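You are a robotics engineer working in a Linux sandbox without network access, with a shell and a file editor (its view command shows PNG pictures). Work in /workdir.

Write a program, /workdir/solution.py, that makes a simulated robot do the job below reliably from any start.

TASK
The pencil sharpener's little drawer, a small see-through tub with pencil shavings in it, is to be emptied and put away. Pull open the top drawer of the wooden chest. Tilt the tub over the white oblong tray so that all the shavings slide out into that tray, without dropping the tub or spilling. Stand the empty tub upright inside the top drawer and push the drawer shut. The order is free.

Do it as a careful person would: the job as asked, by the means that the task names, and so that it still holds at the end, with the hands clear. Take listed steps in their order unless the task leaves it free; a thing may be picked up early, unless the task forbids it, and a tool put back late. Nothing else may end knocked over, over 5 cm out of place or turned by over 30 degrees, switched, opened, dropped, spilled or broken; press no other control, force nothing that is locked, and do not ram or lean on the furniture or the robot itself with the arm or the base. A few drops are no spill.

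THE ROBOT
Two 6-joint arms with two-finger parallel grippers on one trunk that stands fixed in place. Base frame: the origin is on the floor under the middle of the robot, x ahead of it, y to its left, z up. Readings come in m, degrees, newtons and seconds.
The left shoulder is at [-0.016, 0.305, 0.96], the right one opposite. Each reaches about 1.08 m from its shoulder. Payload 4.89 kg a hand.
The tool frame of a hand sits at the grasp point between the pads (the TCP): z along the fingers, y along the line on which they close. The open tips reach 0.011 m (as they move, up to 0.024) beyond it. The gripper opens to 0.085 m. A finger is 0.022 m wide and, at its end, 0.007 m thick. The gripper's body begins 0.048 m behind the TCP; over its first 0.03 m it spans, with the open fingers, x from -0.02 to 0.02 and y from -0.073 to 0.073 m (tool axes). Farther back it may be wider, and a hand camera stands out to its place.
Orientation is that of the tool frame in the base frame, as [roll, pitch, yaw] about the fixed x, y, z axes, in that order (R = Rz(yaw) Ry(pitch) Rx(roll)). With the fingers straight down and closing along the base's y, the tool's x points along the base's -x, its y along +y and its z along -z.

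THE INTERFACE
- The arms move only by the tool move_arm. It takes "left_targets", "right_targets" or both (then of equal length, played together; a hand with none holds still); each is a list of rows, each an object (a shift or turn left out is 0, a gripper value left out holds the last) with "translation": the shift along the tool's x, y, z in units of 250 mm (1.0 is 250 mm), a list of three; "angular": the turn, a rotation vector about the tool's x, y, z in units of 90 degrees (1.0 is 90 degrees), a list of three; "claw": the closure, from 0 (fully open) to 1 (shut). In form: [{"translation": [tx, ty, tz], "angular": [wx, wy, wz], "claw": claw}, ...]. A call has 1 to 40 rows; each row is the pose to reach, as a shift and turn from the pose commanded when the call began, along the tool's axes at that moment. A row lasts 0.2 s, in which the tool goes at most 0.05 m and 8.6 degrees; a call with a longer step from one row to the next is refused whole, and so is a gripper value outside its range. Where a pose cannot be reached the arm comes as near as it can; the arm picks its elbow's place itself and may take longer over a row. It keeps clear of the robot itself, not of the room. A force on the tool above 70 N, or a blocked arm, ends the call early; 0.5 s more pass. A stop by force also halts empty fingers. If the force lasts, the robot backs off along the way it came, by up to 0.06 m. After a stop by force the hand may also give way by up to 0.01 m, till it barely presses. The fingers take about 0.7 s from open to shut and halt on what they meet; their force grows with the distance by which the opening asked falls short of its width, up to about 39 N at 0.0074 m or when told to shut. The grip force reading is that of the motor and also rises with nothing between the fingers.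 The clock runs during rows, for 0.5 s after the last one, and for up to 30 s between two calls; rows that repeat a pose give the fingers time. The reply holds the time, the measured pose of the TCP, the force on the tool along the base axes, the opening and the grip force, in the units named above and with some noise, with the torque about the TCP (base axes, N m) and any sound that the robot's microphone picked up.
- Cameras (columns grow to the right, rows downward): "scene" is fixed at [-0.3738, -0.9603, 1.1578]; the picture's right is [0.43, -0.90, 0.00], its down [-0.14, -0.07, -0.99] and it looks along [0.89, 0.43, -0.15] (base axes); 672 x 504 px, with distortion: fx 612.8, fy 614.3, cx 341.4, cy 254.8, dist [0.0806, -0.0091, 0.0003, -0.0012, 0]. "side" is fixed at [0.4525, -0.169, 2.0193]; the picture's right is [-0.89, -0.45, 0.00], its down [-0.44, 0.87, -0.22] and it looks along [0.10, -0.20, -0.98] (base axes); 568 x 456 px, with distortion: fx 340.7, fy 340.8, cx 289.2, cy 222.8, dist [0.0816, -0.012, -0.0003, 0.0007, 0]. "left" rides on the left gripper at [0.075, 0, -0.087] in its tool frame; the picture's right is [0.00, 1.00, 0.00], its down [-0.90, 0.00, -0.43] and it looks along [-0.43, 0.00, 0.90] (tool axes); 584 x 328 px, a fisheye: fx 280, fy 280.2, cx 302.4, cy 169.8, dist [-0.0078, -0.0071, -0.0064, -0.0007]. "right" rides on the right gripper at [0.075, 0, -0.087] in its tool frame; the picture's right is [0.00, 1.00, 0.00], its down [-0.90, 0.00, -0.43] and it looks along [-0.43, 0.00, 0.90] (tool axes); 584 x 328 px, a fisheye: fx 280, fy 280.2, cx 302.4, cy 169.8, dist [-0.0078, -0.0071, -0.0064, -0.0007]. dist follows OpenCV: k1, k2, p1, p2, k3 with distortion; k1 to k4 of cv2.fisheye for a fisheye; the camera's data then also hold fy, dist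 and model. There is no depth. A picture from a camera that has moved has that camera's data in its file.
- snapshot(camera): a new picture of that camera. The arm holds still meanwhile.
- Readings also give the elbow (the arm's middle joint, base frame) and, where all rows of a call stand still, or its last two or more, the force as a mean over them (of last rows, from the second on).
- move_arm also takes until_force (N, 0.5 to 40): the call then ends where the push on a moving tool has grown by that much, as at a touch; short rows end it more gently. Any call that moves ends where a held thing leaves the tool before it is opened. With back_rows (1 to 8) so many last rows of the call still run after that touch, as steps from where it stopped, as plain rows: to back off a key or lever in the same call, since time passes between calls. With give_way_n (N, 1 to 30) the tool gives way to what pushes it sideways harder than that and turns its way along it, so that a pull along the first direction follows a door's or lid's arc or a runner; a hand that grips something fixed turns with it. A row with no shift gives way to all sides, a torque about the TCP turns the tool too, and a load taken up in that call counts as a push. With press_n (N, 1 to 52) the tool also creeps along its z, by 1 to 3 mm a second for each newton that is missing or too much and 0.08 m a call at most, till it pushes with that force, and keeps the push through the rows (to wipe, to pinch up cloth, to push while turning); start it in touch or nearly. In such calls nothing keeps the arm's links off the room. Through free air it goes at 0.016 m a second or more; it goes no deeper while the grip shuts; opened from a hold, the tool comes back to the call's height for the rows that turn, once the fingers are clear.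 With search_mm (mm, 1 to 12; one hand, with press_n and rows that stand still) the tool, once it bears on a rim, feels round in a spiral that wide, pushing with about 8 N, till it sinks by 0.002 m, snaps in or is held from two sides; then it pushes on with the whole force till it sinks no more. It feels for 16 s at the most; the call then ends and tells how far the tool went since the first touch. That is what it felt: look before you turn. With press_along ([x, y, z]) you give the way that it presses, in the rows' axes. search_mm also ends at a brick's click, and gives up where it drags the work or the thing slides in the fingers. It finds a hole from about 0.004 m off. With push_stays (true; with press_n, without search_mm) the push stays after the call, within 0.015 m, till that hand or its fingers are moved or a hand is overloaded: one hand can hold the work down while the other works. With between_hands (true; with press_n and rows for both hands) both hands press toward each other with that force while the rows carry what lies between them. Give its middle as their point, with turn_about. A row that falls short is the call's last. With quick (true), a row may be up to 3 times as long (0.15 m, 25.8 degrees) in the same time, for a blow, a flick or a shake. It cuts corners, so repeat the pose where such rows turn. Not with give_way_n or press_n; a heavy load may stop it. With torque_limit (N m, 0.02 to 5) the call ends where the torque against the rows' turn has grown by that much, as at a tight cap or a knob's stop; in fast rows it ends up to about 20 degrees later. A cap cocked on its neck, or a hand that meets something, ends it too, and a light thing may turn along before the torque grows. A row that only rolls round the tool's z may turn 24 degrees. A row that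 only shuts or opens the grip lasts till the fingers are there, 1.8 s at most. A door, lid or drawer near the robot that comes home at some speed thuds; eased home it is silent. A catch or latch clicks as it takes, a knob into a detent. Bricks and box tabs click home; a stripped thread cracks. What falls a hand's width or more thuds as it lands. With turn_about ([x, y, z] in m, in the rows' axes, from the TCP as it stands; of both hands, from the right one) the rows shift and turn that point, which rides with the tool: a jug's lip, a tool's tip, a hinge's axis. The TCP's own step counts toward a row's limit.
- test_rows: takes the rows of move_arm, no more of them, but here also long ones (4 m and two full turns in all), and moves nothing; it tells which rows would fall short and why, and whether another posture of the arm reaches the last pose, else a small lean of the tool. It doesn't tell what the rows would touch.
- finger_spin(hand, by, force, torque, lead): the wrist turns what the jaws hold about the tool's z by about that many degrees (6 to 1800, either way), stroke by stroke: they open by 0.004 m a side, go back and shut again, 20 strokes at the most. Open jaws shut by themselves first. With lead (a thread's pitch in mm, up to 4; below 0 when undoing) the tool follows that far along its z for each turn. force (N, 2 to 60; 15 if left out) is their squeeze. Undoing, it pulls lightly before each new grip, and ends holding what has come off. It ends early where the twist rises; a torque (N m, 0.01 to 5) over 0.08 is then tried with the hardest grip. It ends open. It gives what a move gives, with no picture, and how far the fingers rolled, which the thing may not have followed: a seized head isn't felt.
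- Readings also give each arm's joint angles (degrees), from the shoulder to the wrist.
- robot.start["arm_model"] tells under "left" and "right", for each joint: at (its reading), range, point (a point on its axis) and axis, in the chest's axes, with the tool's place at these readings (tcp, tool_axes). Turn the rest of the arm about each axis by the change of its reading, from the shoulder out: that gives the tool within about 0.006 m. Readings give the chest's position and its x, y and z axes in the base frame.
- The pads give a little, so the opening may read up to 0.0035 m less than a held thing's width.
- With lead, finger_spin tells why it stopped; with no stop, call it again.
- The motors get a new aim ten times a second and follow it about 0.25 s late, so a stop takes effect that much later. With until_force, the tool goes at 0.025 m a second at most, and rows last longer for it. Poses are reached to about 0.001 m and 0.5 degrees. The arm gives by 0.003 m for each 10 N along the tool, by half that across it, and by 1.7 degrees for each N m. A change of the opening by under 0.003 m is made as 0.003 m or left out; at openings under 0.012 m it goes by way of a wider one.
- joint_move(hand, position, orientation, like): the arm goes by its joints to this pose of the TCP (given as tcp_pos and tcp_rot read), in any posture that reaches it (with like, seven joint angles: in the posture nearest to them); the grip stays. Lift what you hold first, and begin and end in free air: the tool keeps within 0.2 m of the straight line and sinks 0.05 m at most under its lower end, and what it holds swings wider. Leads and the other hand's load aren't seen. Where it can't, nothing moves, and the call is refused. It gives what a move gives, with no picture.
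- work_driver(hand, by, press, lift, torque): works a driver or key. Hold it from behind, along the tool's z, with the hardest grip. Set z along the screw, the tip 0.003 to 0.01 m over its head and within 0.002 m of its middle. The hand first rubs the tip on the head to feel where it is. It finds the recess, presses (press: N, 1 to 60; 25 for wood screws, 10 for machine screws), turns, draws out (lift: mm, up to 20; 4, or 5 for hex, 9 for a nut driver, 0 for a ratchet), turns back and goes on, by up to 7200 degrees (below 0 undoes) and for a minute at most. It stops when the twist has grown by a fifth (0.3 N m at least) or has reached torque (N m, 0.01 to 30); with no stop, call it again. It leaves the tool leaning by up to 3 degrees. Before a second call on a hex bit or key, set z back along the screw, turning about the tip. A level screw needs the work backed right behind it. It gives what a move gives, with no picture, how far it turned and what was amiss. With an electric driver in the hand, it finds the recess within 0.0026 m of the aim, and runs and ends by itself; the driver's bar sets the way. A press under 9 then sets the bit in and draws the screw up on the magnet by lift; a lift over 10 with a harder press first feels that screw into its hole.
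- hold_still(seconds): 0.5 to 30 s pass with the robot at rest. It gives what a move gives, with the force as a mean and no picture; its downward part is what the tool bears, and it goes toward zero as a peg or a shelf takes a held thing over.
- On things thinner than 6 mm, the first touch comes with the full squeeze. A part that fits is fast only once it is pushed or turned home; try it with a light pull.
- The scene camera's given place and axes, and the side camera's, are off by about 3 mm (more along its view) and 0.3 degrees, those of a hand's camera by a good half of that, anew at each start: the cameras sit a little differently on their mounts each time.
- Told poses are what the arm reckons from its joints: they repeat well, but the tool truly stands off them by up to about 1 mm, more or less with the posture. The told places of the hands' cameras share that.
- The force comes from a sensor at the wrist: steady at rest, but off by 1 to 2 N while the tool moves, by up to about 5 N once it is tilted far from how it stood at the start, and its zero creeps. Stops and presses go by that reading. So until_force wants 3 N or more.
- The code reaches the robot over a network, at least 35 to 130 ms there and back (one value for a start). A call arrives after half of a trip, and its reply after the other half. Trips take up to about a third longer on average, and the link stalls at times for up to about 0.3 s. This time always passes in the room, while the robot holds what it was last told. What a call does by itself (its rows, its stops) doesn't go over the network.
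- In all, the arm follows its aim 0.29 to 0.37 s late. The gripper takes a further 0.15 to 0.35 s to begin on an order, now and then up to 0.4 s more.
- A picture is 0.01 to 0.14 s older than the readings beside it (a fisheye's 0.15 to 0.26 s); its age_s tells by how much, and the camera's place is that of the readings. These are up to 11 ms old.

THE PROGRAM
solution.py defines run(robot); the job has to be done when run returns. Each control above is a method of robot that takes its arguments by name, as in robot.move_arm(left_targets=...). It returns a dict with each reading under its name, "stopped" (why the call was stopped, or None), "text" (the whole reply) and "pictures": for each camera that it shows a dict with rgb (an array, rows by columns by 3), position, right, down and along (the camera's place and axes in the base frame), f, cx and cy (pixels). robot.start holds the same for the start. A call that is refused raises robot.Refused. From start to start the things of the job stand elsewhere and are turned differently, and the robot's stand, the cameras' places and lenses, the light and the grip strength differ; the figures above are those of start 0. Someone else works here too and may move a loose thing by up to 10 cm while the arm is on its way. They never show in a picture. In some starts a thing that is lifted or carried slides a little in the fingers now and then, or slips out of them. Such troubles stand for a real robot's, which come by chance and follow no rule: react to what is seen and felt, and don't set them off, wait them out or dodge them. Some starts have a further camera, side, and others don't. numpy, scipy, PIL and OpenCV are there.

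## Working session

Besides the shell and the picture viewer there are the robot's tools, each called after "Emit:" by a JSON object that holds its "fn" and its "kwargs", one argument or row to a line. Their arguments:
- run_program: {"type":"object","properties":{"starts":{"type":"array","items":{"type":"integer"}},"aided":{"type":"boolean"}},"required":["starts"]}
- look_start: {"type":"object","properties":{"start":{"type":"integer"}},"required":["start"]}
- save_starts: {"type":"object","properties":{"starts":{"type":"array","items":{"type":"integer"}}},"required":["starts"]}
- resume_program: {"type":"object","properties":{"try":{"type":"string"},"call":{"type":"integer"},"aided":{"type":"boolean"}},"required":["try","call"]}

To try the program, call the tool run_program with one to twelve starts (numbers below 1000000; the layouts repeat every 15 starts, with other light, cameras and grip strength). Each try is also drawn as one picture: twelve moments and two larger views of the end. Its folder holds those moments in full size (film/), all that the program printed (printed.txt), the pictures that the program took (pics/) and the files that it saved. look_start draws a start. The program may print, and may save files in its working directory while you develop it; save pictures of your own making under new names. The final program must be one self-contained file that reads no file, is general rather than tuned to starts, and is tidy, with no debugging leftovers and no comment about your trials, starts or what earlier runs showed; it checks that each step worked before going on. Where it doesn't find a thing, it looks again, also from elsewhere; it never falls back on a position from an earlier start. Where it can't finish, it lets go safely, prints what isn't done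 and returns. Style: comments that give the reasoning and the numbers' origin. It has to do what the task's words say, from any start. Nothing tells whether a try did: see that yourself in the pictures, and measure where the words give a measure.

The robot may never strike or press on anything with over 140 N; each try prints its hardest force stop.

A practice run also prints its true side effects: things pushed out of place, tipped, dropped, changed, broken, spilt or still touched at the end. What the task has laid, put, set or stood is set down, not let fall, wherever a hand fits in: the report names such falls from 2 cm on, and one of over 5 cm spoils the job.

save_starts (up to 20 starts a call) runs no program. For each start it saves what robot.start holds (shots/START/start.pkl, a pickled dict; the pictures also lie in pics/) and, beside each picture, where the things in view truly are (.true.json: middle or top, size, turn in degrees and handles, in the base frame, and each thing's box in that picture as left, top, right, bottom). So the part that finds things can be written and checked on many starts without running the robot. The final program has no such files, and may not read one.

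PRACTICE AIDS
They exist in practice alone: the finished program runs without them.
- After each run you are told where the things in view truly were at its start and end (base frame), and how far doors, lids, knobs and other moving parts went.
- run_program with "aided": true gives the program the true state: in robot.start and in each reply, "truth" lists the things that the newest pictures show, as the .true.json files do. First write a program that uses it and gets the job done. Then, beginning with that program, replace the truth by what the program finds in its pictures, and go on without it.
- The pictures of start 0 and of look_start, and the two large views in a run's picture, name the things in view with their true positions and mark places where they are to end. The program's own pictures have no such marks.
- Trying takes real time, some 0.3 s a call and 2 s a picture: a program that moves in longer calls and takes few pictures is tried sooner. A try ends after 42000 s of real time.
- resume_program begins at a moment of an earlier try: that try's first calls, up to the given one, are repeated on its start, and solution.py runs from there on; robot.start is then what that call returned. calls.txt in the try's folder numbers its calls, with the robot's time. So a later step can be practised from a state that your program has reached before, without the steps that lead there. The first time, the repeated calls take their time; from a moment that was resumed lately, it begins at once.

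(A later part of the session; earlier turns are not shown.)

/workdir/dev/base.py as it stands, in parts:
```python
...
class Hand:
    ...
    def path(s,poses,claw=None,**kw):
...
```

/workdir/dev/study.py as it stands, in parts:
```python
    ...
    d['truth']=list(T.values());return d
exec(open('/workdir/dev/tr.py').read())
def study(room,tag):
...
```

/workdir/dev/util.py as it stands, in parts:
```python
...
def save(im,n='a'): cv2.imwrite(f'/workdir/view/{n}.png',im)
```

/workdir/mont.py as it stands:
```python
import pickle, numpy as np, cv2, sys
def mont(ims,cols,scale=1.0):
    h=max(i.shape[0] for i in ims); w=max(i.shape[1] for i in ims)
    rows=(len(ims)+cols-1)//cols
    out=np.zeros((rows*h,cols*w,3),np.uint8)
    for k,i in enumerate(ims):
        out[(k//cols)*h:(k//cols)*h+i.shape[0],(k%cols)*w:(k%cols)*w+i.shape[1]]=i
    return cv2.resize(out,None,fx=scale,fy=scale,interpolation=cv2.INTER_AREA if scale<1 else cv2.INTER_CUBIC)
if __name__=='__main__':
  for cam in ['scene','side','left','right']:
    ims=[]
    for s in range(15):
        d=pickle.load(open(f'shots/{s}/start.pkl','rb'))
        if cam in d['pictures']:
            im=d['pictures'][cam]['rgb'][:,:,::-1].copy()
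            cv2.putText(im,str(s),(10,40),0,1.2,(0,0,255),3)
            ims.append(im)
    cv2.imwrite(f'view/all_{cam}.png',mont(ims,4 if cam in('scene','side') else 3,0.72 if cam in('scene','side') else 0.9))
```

```bash
cd /workdir && cat dev/tr.py dev/aided.py dev/base.py dev/util.py dev/vlog.py
```

```text
def thing(T,n):
    f=[t for t in T if n in t['name']];return f[0] if f else None
def true_chest(T):
    d=thing(T,'top chest');h=np.array(d['handles']);v=unit(h[0]-h[1]);u=np.cross(v,Z)
    return axes_pose(h.mean(0)*[1,1,0]+u*d['now'],Z,u)
def true_tub(T):
    t=thing(T,'shavings tub')
    return None if t is None else shift(t['centre'])@turn(Z,t['yaw'])@shift([0,.0075,-.02])
def true_tray(T):
    t=thing(T,'palette')
    return None if t is None else shift(t['centre'])@turn(Z,t['yaw'])@shift([0,0,-.008])
import pickle
LOG=[];OUT=[]
def print(*a): OUT.append(' '.join(map(str,a)))
def show(A,side,tag):
    r=A.reading;n=side
    print(tag,'t',r['clock'],r[n+'_tcp_pos'],'F',r[n+'_contact_force'],'w',r[n+'_width'],r[n+'_grasp_force'],'q',np.round(r[n+'_joint angles']).tolist(),[l[:150] for l in r['text'].split('\n') if not l.startswith(('left','right','chest','clock'))])
def run(robot):
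    try: run2(robot)
    finally: pickle.dump(LOG,open('log.pkl','wb'));open('out.txt','w').write('\n'.join(OUT))
def run2(robot):
    A=Arms(robot);T=robot.start['truth']
    room=Room(true_chest(T));room.tub=true_tub(T);room.tray=true_tray(T)
    def look(tag,*cams):
        for c in cams:
            if c=='side' and 'side' not in robot.start['pictures']: continue
            r=robot.snapshot(camera=c);LOG.append((tag,c,dict(r['pictures'][c]),{k:v for k,v in {**A.reading,**r}.items() if k not in('pictures','arm_model')}))
            for n,f in(('tub',true_tub),('tray',true_tray)):
                p=f(r['truth'])
                if p is not None:
                    if apart(p,getattr(room,n))[0]>.004 and (n=='tray' or not tag.startswith('h')): print('MOVED',n,tag,place(p)-place(getattr(room,n)))
                    setattr(room,n,p)
            tb=lambda t,m=0: box(shift(t['centre'])@turn(Z,t['yaw']),*[(-a/2-m,a/2+m) for a in t['size']])
            t=thing(r['truth'],'paper')
            if t: room.clutter=[tb(t)];room.pap=1
            elif tag=='over' and not hasattr(room,'pap'): room.clutter=[box(room.chest,(.05,.44),(.14,.4),(.84,.91))]
            if tag=='in':
                room.contents=[tb(t,.005) for t in r['truth'] if abs(t.get('foot_top_z',[0])[0]-.717)<.004]
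                print('contents',[(t['name'],apply(inverse(room.drawer()),[t['centre']]).round(3)) for t in r['truth'] if abs(t.get('foot_top_z',[0])[0]-.717)<.004])
            t=thing(r['truth'],'shavings tub')
            if t and tag.startswith('h') and c==side: print('  inhand',tag,apply(inverse(A.tool(side)),[t['centre']]).round(4),t['tilt'],t['foot_top_z'])
    for y in(-.17,.1):
        tgt=apply(room.chest,[(.21,y,TOP_Z)])[0]
        (c,tool),side=min(((plan_view(s,A.joints(s),tgt,.48,room.boxes()),s) for s in ['right']),key=lambda a:a[0][0])
        A.travel(side,tool,room.boxes());show(A,side,'view');look('over',side)
    side,y,g,d=plan_pull(room);print('pull',side,y,d)
    k=room.chest@g
    A.travel(side,k@shift(-.15*Z) if path_cost(side,(k@shift(-.15*Z))[None],room.boxes())<9 else k@shift(-KNOB_STANDOFF*Z),room.boxes());look('k0',side)
    A.go(side,k@shift(-KNOB_STANDOFF*Z));look('k1',side)
    A.go(side,k,.01,until_force=8);A.grip(side,1);show(A,side,'kgrip');look('k2',side)
    A.follow(side,room.chest@shift(-.03*X)@g,.01,give_way_n=5);show(A,side,'pull')
    A.follow(side,room.chest@shift(-d*X)@g,.015,give_way_n=5);show(A,side,'pull');look('k3',side,'scene')
    room.opening=d;kside=side;kpose=A.tool(side);kg=g
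    A.grip(side,0);A.go(side,A.tool(side)@shift(-KNOB_STANDOFF*Z));look('k4',side)
    c,side,g=plan_pick(room);print('pick',c,side,heading(g),180-lean(g))
    tgt=apply(room.drawer(),[(d/2+.03,-.05,DRAWER_FLOOR)])[0]
    A.travel(side,plan_view(side,A.joints(side),tgt,.45,room.boxes())[1],room.boxes());look('in',side,'side')
    for i in range(3):
        was=room.tub
        c,side,g=plan_pick(room)
        tool=plan_take(side,g,room)[1]
        A.travel(side,approach(tool)[0],room.boxes());show(A,side,'pre');look('pre',side,'scene')
        if apart(was,room.tub)[0]<.004: break
    A.go(side,tool@shift(-.045*Z),.02);look('pre2',side)
    A.go(side,tool,.01,until_force=6);look('at',side)
    A.grip(side,1);show(A,side,'grip');look('h0',side)
    up=lifted(tool@inverse(g));A.go(side,up@g,.01);show(A,side,'lift');look('h1',side)
    c,way,tilts,tubs=plan_pour(side,g,up,room)
    try:
        A.go(side,way@g,.025,6);show(A,side,'over');look('h2',side,'scene')
        A.go(side,tubs[:13]@g,.02,5);look('h60',side)
        A.go(side,tubs[13:22]@g,.01,2.5);look('h105',side)
        A.go(side,tubs[22:25]@g,.01,2.5);look('h120',side)
        A.go(side,tubs[25:]@g,.01,2.5);A.wait(1);show(A,side,'poured');look('h130',side,'scene')
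        A.go(side,tubs[::-1][:16]@g,.03,7);look('hb55',side)
        A.go(side,tubs[::-1][16:]@g,.03,7);look('hb0',side)
        way,tub=plan_stow(side,g,tubs[0],room)
        A.go(side,way@g,.03,7);show(A,side,'overdr');look('hd0',side,'side')
        A.go(side,at_height(tub,DRAWER_FLOOR+.015)@g,.02);look('hd1',side)
    except Trouble as e:
        print(e);show(A,side,'trouble');look('htr',side,'scene','side');return
    print(A.follow(side,at_height(tub,DRAWER_FLOOR-.02)@g,.004,until_force=4));show(A,side,'down');look('hd2',side,'scene')
    A.grip(side,0);A.go(side,A.tool(side)@shift(-.03*Z),.01);look('hr0',side)
    A.go(side,shift(.17*Z)@A.tool(side));look('hr1',side,'side')
    tgt=place(room.tray);A.travel(side,plan_view(side,A.joints(side),tgt,.25,room.boxes())[1],room.boxes());look('hpile',side)
    side=kside
    A.travel(side,kpose@shift(-KNOB_STANDOFF*Z),room.boxes());look('k5',side)
    A.go(side,kpose,.01,until_force=8);A.grip(side,1);show(A,side,'kgrip')
    A.follow(side,room.chest@shift(-.03*X)@kg,.015,give_way_n=5);show(A,side,'push')
    A.follow(side,room.chest@shift(.012*X)@kg,.004,until_force=20);show(A,side,'push')
    A.grip(side,0);A.go(side,A.tool(side)@shift(-KNOB_STANDOFF*Z));look('k6',side)
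    A.rest(side,room.boxes());look('end','scene')
import numpy as np, cv2, pickle
from scipy.spatial.transform import Rotation as Rot
UP=np.array([0,0,1.])
def unit(v):
    v=np.asarray(v,float); return v/np.linalg.norm(v,axis=-1,keepdims=True)
def turn(axis,deg): return Rot.from_rotvec(unit(axis)*np.radians(deg)).as_matrix()
def frame(z,x):
    z=unit(z); x=unit(np.asarray(x,float)-z*np.dot(x,z)); return np.column_stack([x,np.cross(z,x),z])
def hd(deg): return np.array([np.cos(np.radians(deg)),np.sin(np.radians(deg)),0])
def project(pic,P):
    P=np.asarray(P,float); d=P-pic['position']
    x=d@pic['right'];y=d@pic['down'];z=d@pic['along']
    k=np.asarray(pic.get('dist',[0]*5),float)
    if pic.get('model')=='fisheye':
        r=np.hypot(x,y)+1e-12; t=np.arctan2(r,z); t2=t*t
        s=t*(1+t2*(k[0]+t2*(k[1]+t2*(k[2]+t2*k[3]))))/r
        s=np.where(t<1.35,s,1e3/r)
        u=x*s;v=y*s
    else:
        z=np.maximum(z,1e-3);a=x/z;b=y/z;r2=np.minimum(a*a+b*b,2.5)
        s=1+r2*(k[0]+r2*(k[1]+r2*k[4]))
        u=a*s+2*k[2]*a*b+k[3]*(r2+2*a*a); v=b*s+k[2]*(r2+2*b*b)+2*k[3]*a*b
    return np.stack([pic['cx']+pic['f']*u,pic['cy']+pic.get('fy',pic['f'])*v],-1)
def rays(pic,uv):
    uv=np.asarray(uv,float); K=np.array([[pic['f'],0,pic['cx']],[0,pic.get('fy',pic['f']),pic['cy']],[0,0,1]])
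    p=uv.reshape(-1,1,2); k=np.asarray(pic['dist'],float)
    n=cv2.fisheye.undistortPoints(p,K,k) if pic.get('model')=='fisheye' else cv2.undistortPoints(p,K,k)
    n=n.reshape(uv.shape)
    return unit(n[...,:1]*pic['right']+n[...,1:]*pic['down']+pic['along'])
def ortho(pic,origin,ex,ey,size,res):
    # picture of the plane origin+u*ex+v*ey, centred
    u=(np.arange(int(size[0]/res))+.5)*res-size[0]/2; v=(np.arange(int(size[1]/res))+.5)*res-size[1]/2
    P=np.asarray(origin)+u[None,:,None]*np.asarray(ex)+v[:,None,None]*np.asarray(ey)
    m=project(pic,P).astype(np.float32)
    return cv2.remap(pic['rgb'],m[...,0],m[...,1],cv2.INTER_CUBIC)
class Hand:
    def __init__(s,robot,name,log=None):
        s.robot=robot;s.n=name;s.r=robot.start;s.sync();s.log=log if log is not None else []
    def sync(s):
        s.p=np.array(s.r[s.n+'_tcp_pos']);s.R=Rot.from_euler('xyz',s.r[s.n+'_tcp_rot'],degrees=True).as_matrix()
    def show(s,tag=''):
        r=s.r;n=s.n
        print(tag,'t',r['clock'],r[n+'_tcp_pos'],r[n+'_tcp_rot'],'F',r[n+'_contact_force'],'T',r[n+'_ft_torque'],'w',r[n+'_width'],r[n+'_grasp_force'],'q',r[n+'_joint angles'],r['stopped'])
    def path(s,poses,claw=None,**kw):
        for i in range(0,len(poses),40):
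            rows=[]
            for p,R in poses[i:i+40]:
                row={'translation':(s.R.T@(p-s.p)/.25).tolist(),'angular':(Rot.from_matrix(s.R.T@R).as_rotvec()/(np.pi/2)).tolist()}
                if claw is not None: row['claw']=claw
                rows.append(row)
            s.r=s.robot.move_arm(**{s.n+'_targets':rows},**kw)
            s.p,s.R=p,R
            if s.r['stopped'] or np.linalg.norm(s.r[s.n+'_tcp_pos']-p)>.006: print('SHORT',s.r['text'][:300],p);s.sync();break
        return s.r
    def go(s,p,R=None,step=.04,deg=7,claw=None,**kw):
        p=np.asarray(p,float);R=s.R if R is None else R
        w=Rot.from_matrix(R@s.R.T).as_rotvec()
        n=int(max(1,np.ceil(np.linalg.norm(p-s.p)/step),np.ceil(np.degrees(np.linalg.norm(w))/deg)))
        return s.path([(s.p+(p-s.p)*k/n,Rot.from_rotvec(w*k/n).as_matrix()@s.R) for k in range(1,n+1)],claw,**kw)
    def grip(s,c): return s.path([(s.p,s.R)]*2,c)
    def snap(s,tag,cams=None):
        for c in cams or [s.n]:
            r=s.robot.snapshot(camera=c); s.log.append((tag,c,dict(r['pictures'][c]),{k:v for k,v in {**s.r,**r}.items() if k!='pictures'}))
def truth(r,name):
    return [t for t in r['truth'] if name in t['name']][0]
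from base import *
import sys,json,glob; sys.path.insert(0,'/workdir')
from mont import mont
np.set_printoptions(precision=4,suppress=True,linewidth=200)
def grid(im,res,step=.01):
    im=im[:,:,::-1].copy();h,w=im.shape[:2]
    for k in range(-60,61):
        x=int(w/2+k*step/res)
        for j in range(-60,61):
            cv2.circle(im,(x,int(h/2+j*step/res)),2 if (k%5==0 and j%5==0) else 1,(255,0,0) if k and j else (0,0,255),-1)
    return im
def shot(s):
    d=pickle.load(open(f'/workdir/shots/{s}/start.pkl','rb'));T={}
    for f in glob.glob(f'/workdir/shots/{s}/pics/*.true.json'):
        for t in json.load(open(f))['things']: T[t['name']]=t
    d['truth']=list(T.values());return d
def save(im,n='a'): cv2.imwrite(f'/workdir/view/{n}.png',im)
import pickle,sys,cv2
sys.path.insert(0,'/workdir')
from mont import mont
L=pickle.load(open(sys.argv[1]+'/log.pkl','rb'))
cams=sys.argv[2].split(',');cols=int(sys.argv[3]);sc=float(sys.argv[4]);tags=sys.argv[5].split(',') if len(sys.argv)>5 else None
ims=[]
for t,c,p,r in L:
    if c in cams and (tags is None or t in tags):
        im=p['rgb'][:,:,::-1].copy();cv2.putText(im,t,(5,20),0,.6,(0,0,255),2);ims.append(im)
cv2.imwrite('/workdir/view/a.png',mont(ims,cols,sc))
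```

```bash
cd /workdir && for s in 1 2 3 5 6 7 8 9 10 11 12 14; do echo "== $s"; grep -E "MOVED|contents|pick|^pull (l|r)" runs/005_start$s/out.txt | cut -c1-220; done; echo; cut -c1-260 runs/005_start12/out.txt; ls runs/005_start12
```

```text
== 1
pull left -0.201 0.3
pick 1.776765993691832 right -90.00000000000001 54.0
contents [('eraser', array([[0.133, 0.04 , 0.723]])), ('masking tape', array([[ 0.193, -0.22 ,  0.729]]))]
contents [('eraser', array([[0.133, 0.04 , 0.723]])), ('masking tape', array([[ 0.193, -0.22 ,  0.729]]))]
MOVED tub k6 [0.298 0.    0.   ]
== 2
pull left -0.201 0.3
pick 2.846989260833424 right 0.0 54.0
contents [('masking tape', array([[ 0.191, -0.22 ,  0.729]])), ('eraser', array([[0.131, 0.04 , 0.723]]))]
contents [('masking tape', array([[ 0.191, -0.22 ,  0.729]])), ('eraser', array([[0.131, 0.04 , 0.723]]))]
MOVED tub k6 [0.3 0.  0. ]
== 3
pull left -0.201 0.3
pick 4.728812379874616 right -90.00000000000001 46.0
contents [('eraser', array([[0.132, 0.04 , 0.723]])), ('masking tape', array([[ 0.192, -0.22 ,  0.729]]))]
contents [('eraser', array([[0.132, 0.04 , 0.723]])), ('masking tape', array([[ 0.192, -0.22 ,  0.729]]))]
MOVED tub k6 [0.3 0.  0. ]
== 5
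pull left -0.201 0.3
pick 1.9668352155486484 left 90.0 54.0
contents [('eraser', array([[0.136, 0.04 , 0.723]])), ('masking tape', array([[ 0.196, -0.22 ,  0.729]]))]
contents [('eraser', array([[0.136, 0.04 , 0.723]])), ('masking tape', array([[ 0.196, -0.22 ,  0.729]]))]
MOVED tub k6 [0.296 0.    0.   ]
== 6
pull left -0.201 0.3
pick 2.0016837457986316 right 90.0 54.0
contents [('masking tape', array([[ 0.192, -0.22 ,  0.729]])), ('eraser', array([[0.132, 0.04 , 0.723]]))]
contents [('masking tape', array([[ 0.192, -0.22 ,  0.729]])), ('eraser', array([[0.132, 0.04 , 0.723]]))]
MOVED tub k6 [0.299 0.    0.   ]
== 7
pull right -0.201 0.3
pick 3.9033753395258044 right 0.0 54.0
contents [('masking tape', array([[ 0.196, -0.22 ,  0.729]])), ('eraser', array([[0.136, 0.04 , 0.723]]))]
contents [('masking tape', array([[ 0.196, -0.22 ,  0.729]])), ('eraser', array([[0.136, 0.04 , 0.723]]))]
MOVED tub k6 [0.296 0.    0.   ]
== 8
pull left -0.201 0.3
pick 1.857532693037202 right -90.00000000000001 54.0
contents [('masking tape', array([[ 0.191, -0.22 ,  0.729]])), ('eraser', array([[0.131, 0.04 , 0.723]]))]
contents [('masking tape', array([[ 0.191, -0.22 ,  0.729]])), ('eraser', array([[0.131, 0.04 , 0.723]]))]
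MOVED tub k6 [0.299 0.    0.   ]
== 9
pull right 0.201 0.24
pick 1.7989477579323245 right 90.0 54.0
contents [('masking tape', array([[ 0.195, -0.219,  0.729]])), ('eraser', array([[0.135, 0.04 , 0.723]]))]
contents [('masking tape', array([[ 0.195, -0.219,  0.729]])), ('eraser', array([[0.135, 0.04 , 0.723]]))]
MOVED tub k6 [ 0.166 -0.167  0.   ]
== 10
pull left -0.201 0.3
pick 4.532969134205192 right 0.0 54.0
contents [('masking tape', array([[ 0.203, -0.22 ,  0.729]])), ('eraser', array([[0.143, 0.04 , 0.723]]))]
contents [('masking tape', array([[ 0.203, -0.22 ,  0.729]])), ('eraser', array([[0.143, 0.04 , 0.723]]))]
MOVED tub k6 [0.289 0.    0.   ]
== 11
pull left -0.201 0.3
pick 2.0167986961187316 right -90.00000000000001 54.0
contents [('eraser', array([[0.132, 0.04 , 0.723]])), ('masking tape', array([[ 0.192, -0.22 ,  0.729]]))]
contents [('eraser', array([[0.132, 0.04 , 0.723]])), ('masking tape', array([[ 0.192, -0.22 ,  0.729]]))]
MOVED tub k6 [0.299 0.    0.   ]
== 12
pull right -0.201 0.3
pick 1.8697967012523302 right -90.00000000000001 54.0
contents [('masking tape', array([[ 0.194, -0.22 ,  0.729]])), ('eraser', array([[0.134, 0.04 , 0.723]]))]
contents [('masking tape', array([[ 0.194, -0.22 ,  0.729]])), ('eraser', array([[0.134, 0.04 , 0.723]]))]
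MOVED tub k6 [0.297 0.    0.   ]
== 14
pull right 0.201 0.22
pick 1.824125255141592 right -90.00000000000001 54.0
contents [('masking tape', array([[ 0.196, -0.22 ,  0.729]])), ('eraser', array([[0.136, 0.04 , 0.723]]))]
contents [('masking tape', array([[ 0.196, -0.22 ,  0.729]])), ('eraser', array([[0.136, 0.04 , 0.723]]))]
MOVED tub k6 [ 0.    -0.215  0.   ]

view t 7.9 [0.8211, -0.093, 1.2137] F [0.0, -0.3, -0.7] w 0.0851 0.0 q [12.0, 42.0, 0.0, 28.0, 86.0, 85.0, 163.0] []
view t 10.7 [0.7602, 0.1294, 1.1971] F [1.0, -0.3, -0.7] w 0.0851 0.0 q [28.0, 43.0, 0.0, 34.0, 106.0, 85.0, 164.0] []
pull right -0.201 0.3
kgrip t 26.0 [0.6461, -0.0985, 0.7551] F [0.0, 0.4, 1.0] w 0.034 29.7 q [29.0, 47.0, 0.0, 103.0, 171.0, 125.0, 15.0] []
pull t 28.1 [0.6191, -0.0984, 0.755] F [2.7, 0.5, 0.0] w 0.034 30.2 q [30.0, 46.0, 0.0, 107.0, 173.0, 125.0, 16.0] []
pull t 33.2 [0.3485, -0.0985, 0.7552] F [4.7, 2.3, 0.5] w 0.034 29.9 q [51.0, 33.0, 0.0, 134.0, 172.0, 130.0, 42.0] []
pick 1.8697967012523302 right -90.00000000000001 54.0
contents [('masking tape', array([[ 0.194, -0.22 ,  0.729]])), ('eraser', array([[0.134, 0.04 , 0.723]]))]
contents [('masking tape', array([[ 0.194, -0.22 ,  0.729]])), ('eraser', array([[0.134, 0.04 , 0.723]]))]
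pre t 54.0 [0.7278, -0.0352, 0.9057] F [1.3, 3.4, -0.3] w 0.0851 0.1 q [33.0, 46.0, 0.0, 87.0, 165.0, 136.0, -132.0] []
grip t 61.3 [0.7812, -0.0646, 0.8621] F [1.2, 3.0, -0.4] w 0.0759 29.5 q [28.0, 52.0, 0.0, 82.0, 171.0, 133.0, -137.0] []
  inhand h0 [[ 0.0041 -0.0004  0.0092]] 0 [0.84, 0.88]
lift t 63.6 [0.782, -0.0643, 0.8938] F [1.2, 2.7, -1.3] w 0.0759 30.1 q [29.0, 50.0, 0.0, 81.0, 167.0, 134.0, -137.0] []
  inhand h1 [[ 0.0045 -0.0003  0.0093]] 1 [0.871, 0.912]
over t 66.6 [0.9497, -0.1014, 0.8947] F [0.5, 1.1, -1.0] w 0.0759 30.0 q [18.0, 62.0, 0.0, 58.0, 169.0, 116.0, -159.0] []
  inhand h2 [[0.0043 0.0001 0.0088]] 0 [0.873, 0.913]
  inhand h60 [[0.0045 0.0001 0.0098]] 60 [0.864, 0.977]
  inhand h105 [[ 0.0042 -0.0004  0.0097]] 105 [0.866, 0.981]
  inhand h120 [[ 0.0044 -0.0001  0.0101]] 120 [0.882, 0.996]
poured t 83.9 [0.9755, -0.1657, 0.9628] F [4.7, 0.3, -5.5] w 0.0759 30.0 q [-6.0, 76.0, 0.0, 43.0, 202.0, 29.0, -39.0] []
  inhand h130 [[ 0.004  -0.0002  0.01  ]] 130 [0.904, 1.014]
  inhand hb55 [[ 0.0044 -0.0001  0.0089]] 55 [0.865, 0.976]
  inhand hb0 [[ 0.0046 -0.0003  0.0097]] 0 [0.873, 0.913]
overdr t 96.6 [0.5831, 0.0091, 0.8941] F [1.4, 3.2, 0.0] w 0.0759 29.4 q [45.0, 40.0, 0.0, 90.0, 131.0, 144.0, -91.0] []
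  inhand hd0 [[0.0041 0.0002 0.0093]] 0 [0.872, 0.912]
  inhand hd1 [[0.005  0.0003 0.0093]] 0 [0.731, 0.772]
stopped in row 7 (right hand): the force on the tool changed by as much as was asked; the commanded pose now lies on the row's line, as far along as the tool got
down t 102.1 [0.5834, 0.0125, 0.7389] F [1.3, 3.9, 0.8] w 0.0759 29.8 q [45.0, 55.0, 0.0, 89.0, 145.0, 144.0, -90.0] ["stopped in row 7 (right hand): the force on the tool changed by as much as was asked; the commanded pose now lies on the row's line, as far a
  inhand hd2 [[ 0.0048 -0.0001  0.0097]] 0 [0.717, 0.757]
  inhand hr0 [[ 0.0042 -0.0001  0.0389]] 0 [0.717, 0.757]
  inhand hr1 [[-0.133  -0.0002  0.1398]] 0 [0.717, 0.757]
  inhand hpile [[-0.4219 -0.0456  0.1257]] 0 [0.717, 0.757]
kgrip t 124.5 [0.3482, -0.0988, 0.7547] F [0.3, 1.8, 1.4] w 0.034 29.6 q [51.0, 33.0, 0.0, 134.0, 172.0, 129.0, 42.0] []
push t 129.6 [0.6139, -0.0989, 0.7548] F [-5.1, 0.2, 0.3] w 0.034 29.9 q [30.0, 45.0, 0.0, 108.0, 173.0, 124.0, 16.0] []
push t 132.7 [0.6462, -0.0986, 0.7544] F [-2.1, -0.2, -0.1] w 0.034 29.7 q [29.0, 47.0, 0.0, 103.0, 172.0, 124.0, 15.0] ['heard: click', "stopped in row 13 (right hand): the force on the tool changed by as much as was asked; the commanded pose now lies on the 
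MOVED tub k6 [0.297 0.    0.   ]
calls.txt
film
film.png
log.pkl
out.txt
pics
printed.txt
solution.py
```

```bash
cd /workdir && for s in 1 2 3 5 6 7 8 9 10 11 14; do echo "== $s"; grep -E "inhand (h0|h1|h2|h130|hb0|hd1|hr1)|^(grip|lift|poured|down)" runs/005_start$s/out.txt | cut -c1-100; done
```

```text
== 1
grip t 72.2 [0.8402, -0.2078, 0.8615] F [-0.4, -1.1, -2.4] w 0.0761 35.3 q [16.0, 52.0, 0.0, 84.0, 1
  inhand h0 [[0.0051 0.0002 0.0096]] 0 [0.84, 0.88]
lift t 74.5 [0.8416, -0.2073, 0.8944] F [0.0, -1.0, -3.6] w 0.0761 35.1 q [16.0, 49.0, 0.0, 83.0, 17
  inhand h1 [[0.0049 0.     0.009 ]] 0 [0.872, 0.913]
  inhand h2 [[0.0049 0.0002 0.0093]] 0 [0.873, 0.913]
  inhand h105 [[0.0054 0.0007 0.0086]] 105 [0.874, 0.986]
  inhand h120 [[0.0053 0.0004 0.0082]] 120 [0.891, 1.002]
poured t 94.8 [0.847, -0.0165, 0.9693] F [-3.2, 0.2, -3.5] w 0.0761 35.7 q [12.0, 64.0, 0.0, 75.0, 2
  inhand h130 [[ 0.0054 -0.0002  0.0094]] 130 [0.913, 1.019]
  inhand hb0 [[ 0.0041 -0.0004  0.0093]] 0 [0.873, 0.914]
  inhand hd1 [[0.0048 0.0004 0.0097]] 0 [0.733, 0.773]
down t 110.8 [0.6837, 0.1617, 0.7388] F [0.6, -1.2, -1.4] w 0.0761 35.3 q [47.0, 75.0, 0.0, 43.0, 11
  inhand hr1 [[-0.1323  0.0009  0.14  ]] 0 [0.717, 0.757]
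== 2
grip t 59.3 [1.0492, -0.1497, 0.8672] F [0.3, 3.8, 4.1] w 0.0795 26.3 q [3.0, 72.0, 0.0, 42.0, 166.0
  inhand h0 [[-0.0037  0.0011  0.0072]] 0 [0.84, 0.88]
lift t 61.4 [1.0495, -0.1493, 0.8994] F [-0.3, 3.6, 3.2] w 0.0795 25.7 q [3.0, 70.0, 0.0, 42.0, 163.
  inhand h1 [[-0.0038  0.0005  0.0073]] 0 [0.872, 0.912]
  inhand h2 [[-0.0035  0.0015  0.0075]] 1 [0.874, 0.914]
  inhand h105 [[-0.004   0.0007  0.0079]] 105 [0.88, 0.992]
  inhand h120 [[-0.0042  0.0011  0.0075]] 120 [0.898, 1.01]
poured t 80.2 [0.854, 0.1213, 0.9694] F [-0.2, 4.7, 4.1] w 0.0795 26.1 q [33.0, 78.0, 0.0, 42.0, 214
  inhand h130 [[-0.0043  0.0013  0.0082]] 130 [0.921, 1.027]
  inhand hb0 [[-0.0035  0.0013  0.0067]] 0 [0.872, 0.913]
  inhand hd1 [[-0.0036  0.0011  0.0073]] 1 [0.731, 0.772]
down t 96.1 [0.6122, 0.3303, 0.7442] F [-0.2, 3.0, 7.4] w 0.0795 25.2 q [34.0, 73.0, 0.0, 53.0, 150.
  inhand hr1 [[-0.1416  0.0014  0.1374]] 0 [0.717, 0.757]
== 3
grip t 65.2 [1.039, -0.0966, 0.8613] F [-0.8, 0.0, 1.1] w 0.0788 41.4 q [10.0, 73.0, 0.0, 36.0, 154.
  inhand h0 [[0.0056 0.0001 0.0076]] 0 [0.84, 0.88]
lift t 67.4 [1.0388, -0.0964, 0.8967] F [-0.3, -0.3, 0.0] w 0.0788 41.1 q [10.0, 70.0, 0.0, 36.0, 15
  inhand h1 [[0.0061 0.0004 0.0073]] 1 [0.875, 0.916]
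  inhand h2 [[0.0058 0.0005 0.0073]] 4 [0.871, 0.916]
  inhand h105 [[0.0056 0.0001 0.008 ]] 102 [0.867, 0.981]
  inhand h120 [[0.0056 0.0004 0.0071]] 117 [0.895, 1.009]
poured t 87.8 [0.8623, -0.185, 0.9751] F [2.1, -1.1, 1.5] w 0.0788 41.3 q [17.0, 64.0, 0.0, 73.0, 23
  inhand h130 [[0.0059 0.0007 0.0076]] 127 [0.916, 1.026]
  inhand hb0 [[ 0.0058 -0.0002  0.0078]] 4 [0.871, 0.917]
  inhand hd1 [[0.0061 0.0005 0.0077]] 4 [0.73, 0.775]
down t 106.3 [0.6266, 0.2783, 0.7408] F [0.4, 0.9, 1.0] w 0.0788 41.4 q [31.0, 68.0, 0.0, 60.0, 144.
  inhand hr1 [[-0.1175  0.0025  0.1583]] 0 [0.717, 0.757]
== 5
grip t 58.2 [0.8226, -0.2439, 0.8621] F [0.7, -1.6, 0.7] w 0.0759 31.9 q [26.0, 71.0, 0.0, 43.0, 161
  inhand h0 [[-0.0042 -0.0001 -0.0022]] 0 [0.84, 0.88]
lift t 60.4 [0.8218, -0.2445, 0.8937] F [1.2, -1.8, -0.9] w 0.0759 32.3 q [26.0, 69.0, 0.0, 44.0, 15
  inhand h1 [[-0.0037  0.0002 -0.0022]] 0 [0.872, 0.912]
  inhand h2 [[-0.005   0.0003 -0.0023]] 0 [0.872, 0.913]
  inhand h105 [[-0.0045  0.0003 -0.0026]] 105 [0.876, 0.991]
  inhand h120 [[-0.0044  0.0004 -0.0028]] 120 [0.913, 1.027]
poured t 80.7 [0.9479, 0.0004, 1.0028] F [-1.2, -2.3, -0.2] w 0.0759 30.5 q [24.0, 74.0, 0.0, 41.0, 
  inhand h130 [[-0.0049  0.0002 -0.0029]] 130 [0.953, 1.061]
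  inhand hb0 [[-0.0048 -0.0002 -0.0018]] 0 [0.873, 0.914]
  inhand hd1 [[-0.004  -0.0001 -0.0025]] 0 [0.731, 0.772]
down t 97.5 [0.6351, 0.012, 0.7392] F [1.9, 0.1, 1.8] w 0.0759 30.3 q [8.0, 52.0, 0.0, 95.0, 136.0, 
  inhand hr1 [[-0.1415  0.0014  0.1283]] 0 [0.717, 0.757]
== 6
grip t 67.4 [0.8983, -0.1063, 0.8619] F [0.7, -0.3, -0.2] w 0.0759 37.9 q [22.0, 62.0, 0.0, 62.0, 16
  inhand h0 [[-0.0044  0.0002 -0.0028]] 0 [0.84, 0.88]
lift t 69.5 [0.8989, -0.1067, 0.8938] F [0.3, -0.6, -1.3] w 0.0759 37.8 q [22.0, 59.0, 0.0, 62.0, 16
  inhand h1 [[-0.0042 -0.0003 -0.0028]] 0 [0.872, 0.912]
  inhand h2 [[-0.0041 -0.     -0.0024]] 0 [0.874, 0.914]
  inhand h105 [[-0.0043 -0.0002 -0.0031]] 105 [0.877, 0.992]
  inhand h120 [[-0.0053 -0.0004 -0.0029]] 120 [0.909, 1.022]
poured t 88.8 [0.8991, 0.0572, 1.003] F [4.9, -1.2, 0.8] w 0.0759 36.3 q [9.0, 72.0, 0.0, 43.0, 199.
  inhand h130 [[-0.0053 -0.0007 -0.0027]] 130 [0.953, 1.062]
  inhand hb0 [[-0.0046 -0.0001 -0.0025]] 1 [0.872, 0.913]
  inhand hd1 [[-0.0041 -0.0001 -0.002 ]] 1 [0.732, 0.772]
down t 105.2 [0.6138, 0.0109, 0.7393] F [-0.4, -0.5, -0.2] w 0.0759 36.5 q [43.0, 57.0, 0.0, 86.0, 1
  inhand hr1 [[-0.1411  0.0002  0.1294]] 0 [0.717, 0.757]
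== 7
grip t 62.2 [1.027, -0.2526, 0.8669] F [-1.2, 1.1, -2.5] w 0.0809 37.2 q [-1.0, 65.0, 0.0, 58.0, 176
  inhand h0 [[-0.0039  0.001   0.0064]] 0 [0.84, 0.88]
lift t 64.4 [1.027, -0.2523, 0.8992] F [-1.2, 1.4, -3.8] w 0.0809 36.8 q [-1.0, 62.0, 0.0, 58.0, 173
  inhand h1 [[-0.0042  0.0014  0.0065]] 1 [0.872, 0.913]
  inhand h2 [[-0.0028  0.001   0.0069]] 1 [0.872, 0.913]
  inhand h105 [[-0.0014  0.0009  0.0065]] 105 [0.876, 0.991]
  inhand h120 [[-0.0015  0.0013  0.0057]] 119 [0.908, 1.022]
poured t 84.6 [0.8823, 0.0621, 1.0023] F [-2.0, 1.6, -4.3] w 0.0809 37.6 q [33.0, 77.0, 0.0, 33.0, 1
  inhand h130 [[-0.002   0.0006  0.0059]] 130 [0.95, 1.059]
  inhand hb0 [[-0.0029  0.0016  0.0072]] 1 [0.872, 0.913]
  inhand hd1 [[-0.0027  0.0006  0.0068]] 1 [0.732, 0.773]
down t 102.2 [0.5123, 0.2801, 0.744] F [-2.2, -1.5, 0.4] w 0.0804 37.1 q [35.0, 62.0, 0.0, 80.0, 168
  inhand hr1 [[-0.1409  0.0004  0.1377]] 0 [0.717, 0.757]
== 8
grip t 60.9 [0.796, -0.0837, 0.8622] F [4.3, 1.6, 4.7] w 0.076 30.2 q [0.0, 49.0, 0.0, 78.0, 129.0, 
  inhand h0 [[ 0.0039 -0.0002  0.0091]] 0 [0.84, 0.88]
lift t 63.2 [0.7958, -0.0836, 0.8939] F [4.4, 2.2, 3.9] w 0.076 30.2 q [0.0, 47.0, 0.0, 77.0, 126.0,
  inhand h1 [[0.0047 0.     0.0097]] 0 [0.872, 0.912]
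  inhand h2 [[0.0041 0.0004 0.0092]] 0 [0.873, 0.913]
  inhand h105 [[ 0.0037 -0.0006  0.0107]] 105 [0.866, 0.981]
  inhand h120 [[ 0.0045 -0.0005  0.0109]] 120 [0.901, 1.016]
poured t 82.3 [0.9249, -0.0299, 1.0022] F [-1.4, -0.6, 1.4] w 0.076 30.6 q [28.0, 80.0, 0.0, 28.0, 1
  inhand h130 [[0.0043 0.     0.0103]] 130 [0.943, 1.052]
  inhand hb0 [[0.0043 0.0003 0.009 ]] 0 [0.873, 0.913]
  inhand hd1 [[0.0046 0.0003 0.0094]] 0 [0.732, 0.772]
down t 100.3 [0.6158, 0.3285, 0.7392] F [5.3, 2.7, 5.2] w 0.076 30.7 q [33.0, 74.0, 0.0, 53.0, 150.0
  inhand hr1 [[-0.1337  0.0011  0.1389]] 0 [0.717, 0.757]
== 9
grip t 52.4 [0.5751, -0.787, 0.8624] F [-0.1, -1.9, 2.0] w 0.076 31.6 q [-64.0, 37.0, 0.0, 90.0, 93.
  inhand h0 [[-0.0046  0.0005 -0.0022]] 0 [0.84, 0.88]
lift t 54.6 [0.5753, -0.7869, 0.8936] F [0.3, -1.2, 0.5] w 0.076 30.9 q [-64.0, 35.0, 0.0, 89.0, 89.
  inhand h1 [[-0.0049  0.0004 -0.0023]] 0 [0.871, 0.912]
  inhand h2 [[-0.0046 -0.0001 -0.0024]] 0 [0.873, 0.913]
  inhand h105 [[-0.0047  0.0001 -0.0023]] 105 [0.877, 0.992]
  inhand h120 [[-0.0049  0.0002 -0.0022]] 120 [0.913, 1.027]
poured t 73.8 [0.8179, -0.6987, 1.003] F [-1.0, -0.3, -3.8] w 0.076 30.6 q [-20.0, 54.0, 0.0, 85.0, 
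  inhand h130 [[-0.0055  0.0006 -0.0017]] 130 [0.953, 1.062]
  inhand hb0 [[-0.005   0.0002 -0.0022]] 0 [0.873, 0.914]
  inhand hd1 [[-0.0049 -0.0001 -0.0025]] 1 [0.732, 0.773]
down t 93.7 [0.6555, -0.2986, 0.7394] F [1.0, 0.9, -1.3] w 0.076 30.0 q [13.0, 57.0, 0.0, 70.0, 85.0
  inhand hr1 [[-0.1429  0.0005  0.1261]] 0 [0.717, 0.757]
== 10
grip t 68.6 [1.013, -0.1332, 0.8671] F [-0.8, -0.7, 0.7] w 0.0799 28.7 q [7.0, 67.0, 0.0, 54.0, 174.
  inhand h0 [[-0.0035  0.001   0.0073]] 0 [0.84, 0.88]
lift t 71.0 [1.0133, -0.1334, 0.8988] F [-1.1, -0.5, 0.1] w 0.0799 29.4 q [7.0, 64.0, 0.0, 54.0, 171
  inhand h1 [[-0.0033  0.0008  0.0069]] 1 [0.871, 0.912]
  inhand h2 [[-0.0038  0.0015  0.0068]] 0 [0.872, 0.913]
  inhand h105 [[-0.0054  0.0015  0.0073]] 105 [0.879, 0.994]
  inhand h120 [[-0.0051  0.0016  0.0071]] 120 [0.912, 1.026]
poured t 91.1 [0.9038, 0.0798, 1.0024] F [-1.6, -0.1, 2.3] w 0.0795 28.4 q [31.0, 77.0, 0.0, 35.0, 1
  inhand h130 [[-0.0062  0.0015  0.0071]] 130 [0.954, 1.062]
  inhand hb0 [[-0.0038  0.0015  0.007 ]] 0 [0.873, 0.913]
  inhand hd1 [[-0.0038  0.0009  0.0078]] 0 [0.731, 0.772]
down t 109.2 [0.613, 0.3299, 0.7441] F [-1.4, 1.0, -1.3] w 0.0795 28.0 q [34.0, 73.0, 0.0, 53.0, 150
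  inhand hr1 [[-0.1411  0.0015  0.1368]] 0 [0.717, 0.757]
== 11
grip t 61.5 [0.8914, -0.2546, 0.8615] F [0.9, 1.5, -0.4] w 0.076 36.6 q [-8.0, 51.0, 0.0, 86.0, 180.
  inhand h0 [[ 0.0047 -0.0001  0.009 ]] 0 [0.84, 0.88]
lift t 63.7 [0.8923, -0.2557, 0.8939] F [0.5, 1.2, -1.4] w 0.076 36.6 q [-8.0, 48.0, 0.0, 86.0, 177.
  inhand h1 [[0.0041 0.0006 0.0089]] 0 [0.872, 0.912]
  inhand h2 [[0.0048 0.0007 0.0083]] 0 [0.873, 0.914]
  inhand h105 [[0.0039 0.0003 0.0088]] 105 [0.867, 0.982]
  inhand h120 [[ 0.0036 -0.0003  0.0095]] 120 [0.882, 0.996]
poured t 83.3 [0.9443, 0.0474, 0.9637] F [-2.4, -0.3, -0.7] w 0.076 36.1 q [25.0, 77.0, 0.0, 39.0, 2
  inhand h130 [[ 0.0036 -0.0001  0.0091]] 130 [0.905, 1.014]
  inhand hb0 [[0.0046 0.0004 0.0084]] 0 [0.874, 0.914]
  inhand hd1 [[0.0041 0.0005 0.009 ]] 0 [0.732, 0.773]
down t 100.1 [0.6751, 0.2781, 0.7384] F [1.8, 1.0, 0.7] w 0.076 35.7 q [28.0, 74.0, 0.0, 50.0, 142.0
  inhand hr1 [[-0.1326  0.0003  0.1392]] 0 [0.717, 0.757]
== 14
grip t 49.5 [0.0477, -0.868, 0.863] F [0.1, -0.3, 0.9] w 0.076 34.3 q [-128.0, 22.0, 0.0, 112.0, 89.
  inhand h0 [[ 0.0032 -0.0002  0.0094]] 0 [0.84, 0.88]
lift t 51.6 [0.0476, -0.8682, 0.8931] F [0.4, -0.6, 0.1] w 0.076 34.4 q [-128.0, 19.0, 0.0, 111.0, 8
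  inhand h1 [[ 0.0037 -0.0002  0.0104]] 0 [0.87, 0.911]
  inhand h2 [[ 0.0041 -0.0002  0.0102]] 0 [0.871, 0.912]
  inhand h105 [[0.0042 0.0003 0.0094]] 105 [0.866, 0.981]
  inhand h120 [[ 0.0049 -0.0001  0.0099]] 120 [0.904, 1.018]
poured t 71.3 [0.1708, -1.1184, 1.0028] F [-0.9, -0.3, -1.5] w 0.076 32.8 q [-85.0, 44.0, 0.0, 109.0
  inhand h130 [[ 0.005  -0.      0.0095]] 130 [0.944, 1.053]
  inhand hb0 [[ 0.0044 -0.0005  0.0104]] 0 [0.871, 0.912]
  inhand hd1 [[ 0.003  -0.0003  0.0102]] 0 [0.731, 0.772]
down t 89.5 [0.302, -0.726, 0.74] F [-0.9, -0.3, 1.4] w 0.076 32.5 q [-49.0, 38.0, 0.0, 115.0, 111.0
  inhand hr1 [[-0.1344 -0.0005  0.1394]] 0 [0.717, 0.757]
```

```bash
cd /workdir && python3 dev/vlog.py runs/005_start12 right 3 1.0 pre,h1,h2,h60,h105,h120,h130,hb0,hpile
```

```text
(no output)
```

View /workdir/view/a.png

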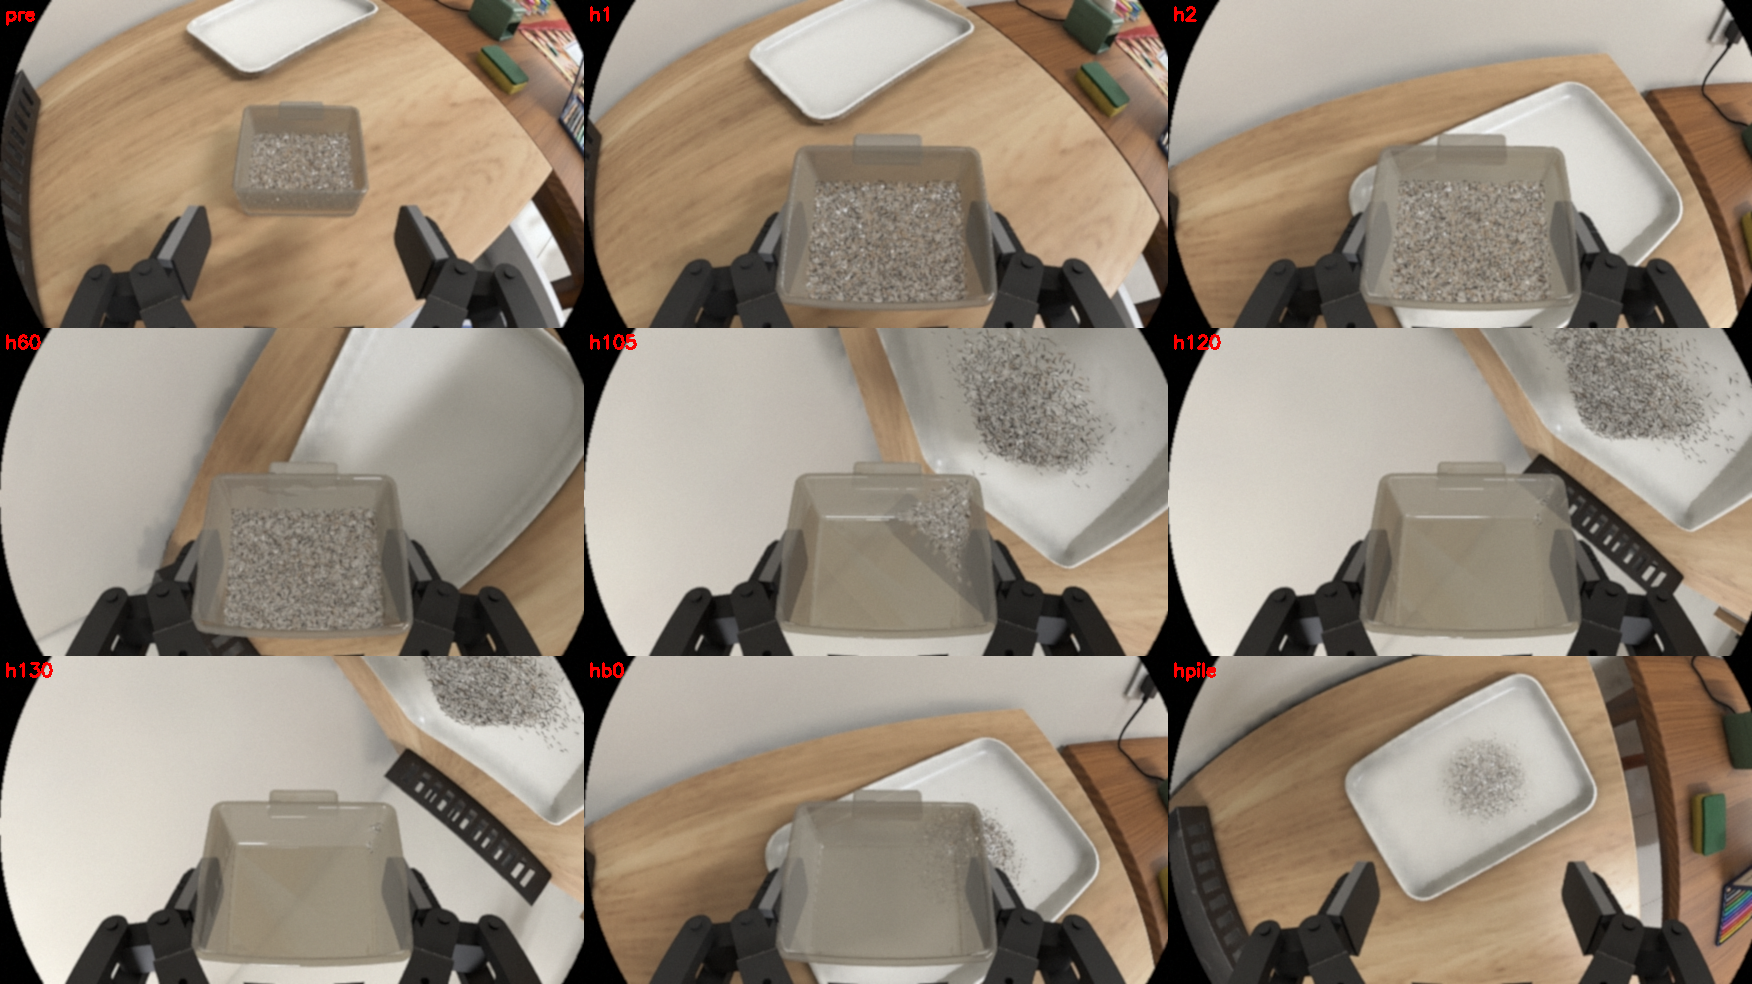

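```bash
cd /workdir && cat runs/005_start12/printed.txt; cat runs/005_start12/calls.txt | sed -n 28,62p | cut -c1-200; cat > dev/t.py <<'E'
import sys;sys.path.insert(0,'/workdir/dev')
from util import *
ims=[]
for s in [1,2,3,5,6,7,8,9,10,11,12,14]:
    L=pickle.load(open(f'/workdir/runs/005_start{s}/log.pkl','rb'))
    for t,c,p,r in L:
        if t=='hpile':
            im=p['rgb'][:,:,::-1].copy();cv2.putText(im,str(s),(5,20),0,.6,(0,0,255),2);ims.append(im)
save(mont(ims,3,1.0))
E
python3 dev/t.py
```

```text
28 59.1 s move_arm
29 59.2 s snapshot
30 61.3 s move_arm
31 61.5 s snapshot
32 63.6 s move_arm
33 63.8 s snapshot
34 66.6 s move_arm
35 66.8 s snapshot
36 67.0 s snapshot
37 70.9 s move_arm
38 71.1 s snapshot
39 76.2 s move_arm
40 76.4 s snapshot
41 79.3 s move_arm
42 79.5 s snapshot
43 82.2 s move_arm
44 83.9 s hold_still
45 84.0 s snapshot
46 84.2 s snapshot
47 88.1 s move_arm
48 88.3 s snapshot
49 91.4 s move_arm
50 91.6 s snapshot
51 96.6 s move_arm
52 96.7 s snapshot
53 96.9 s snapshot
54 99.8 s move_arm
55 100.0 s snapshot
56 102.1 s move_arm
57 102.2 s snapshot
58 102.4 s snapshot
59 103.9 s move_arm
60 106.0 s move_arm
61 106.2 s snapshot
62 108.5 s move_arm
```

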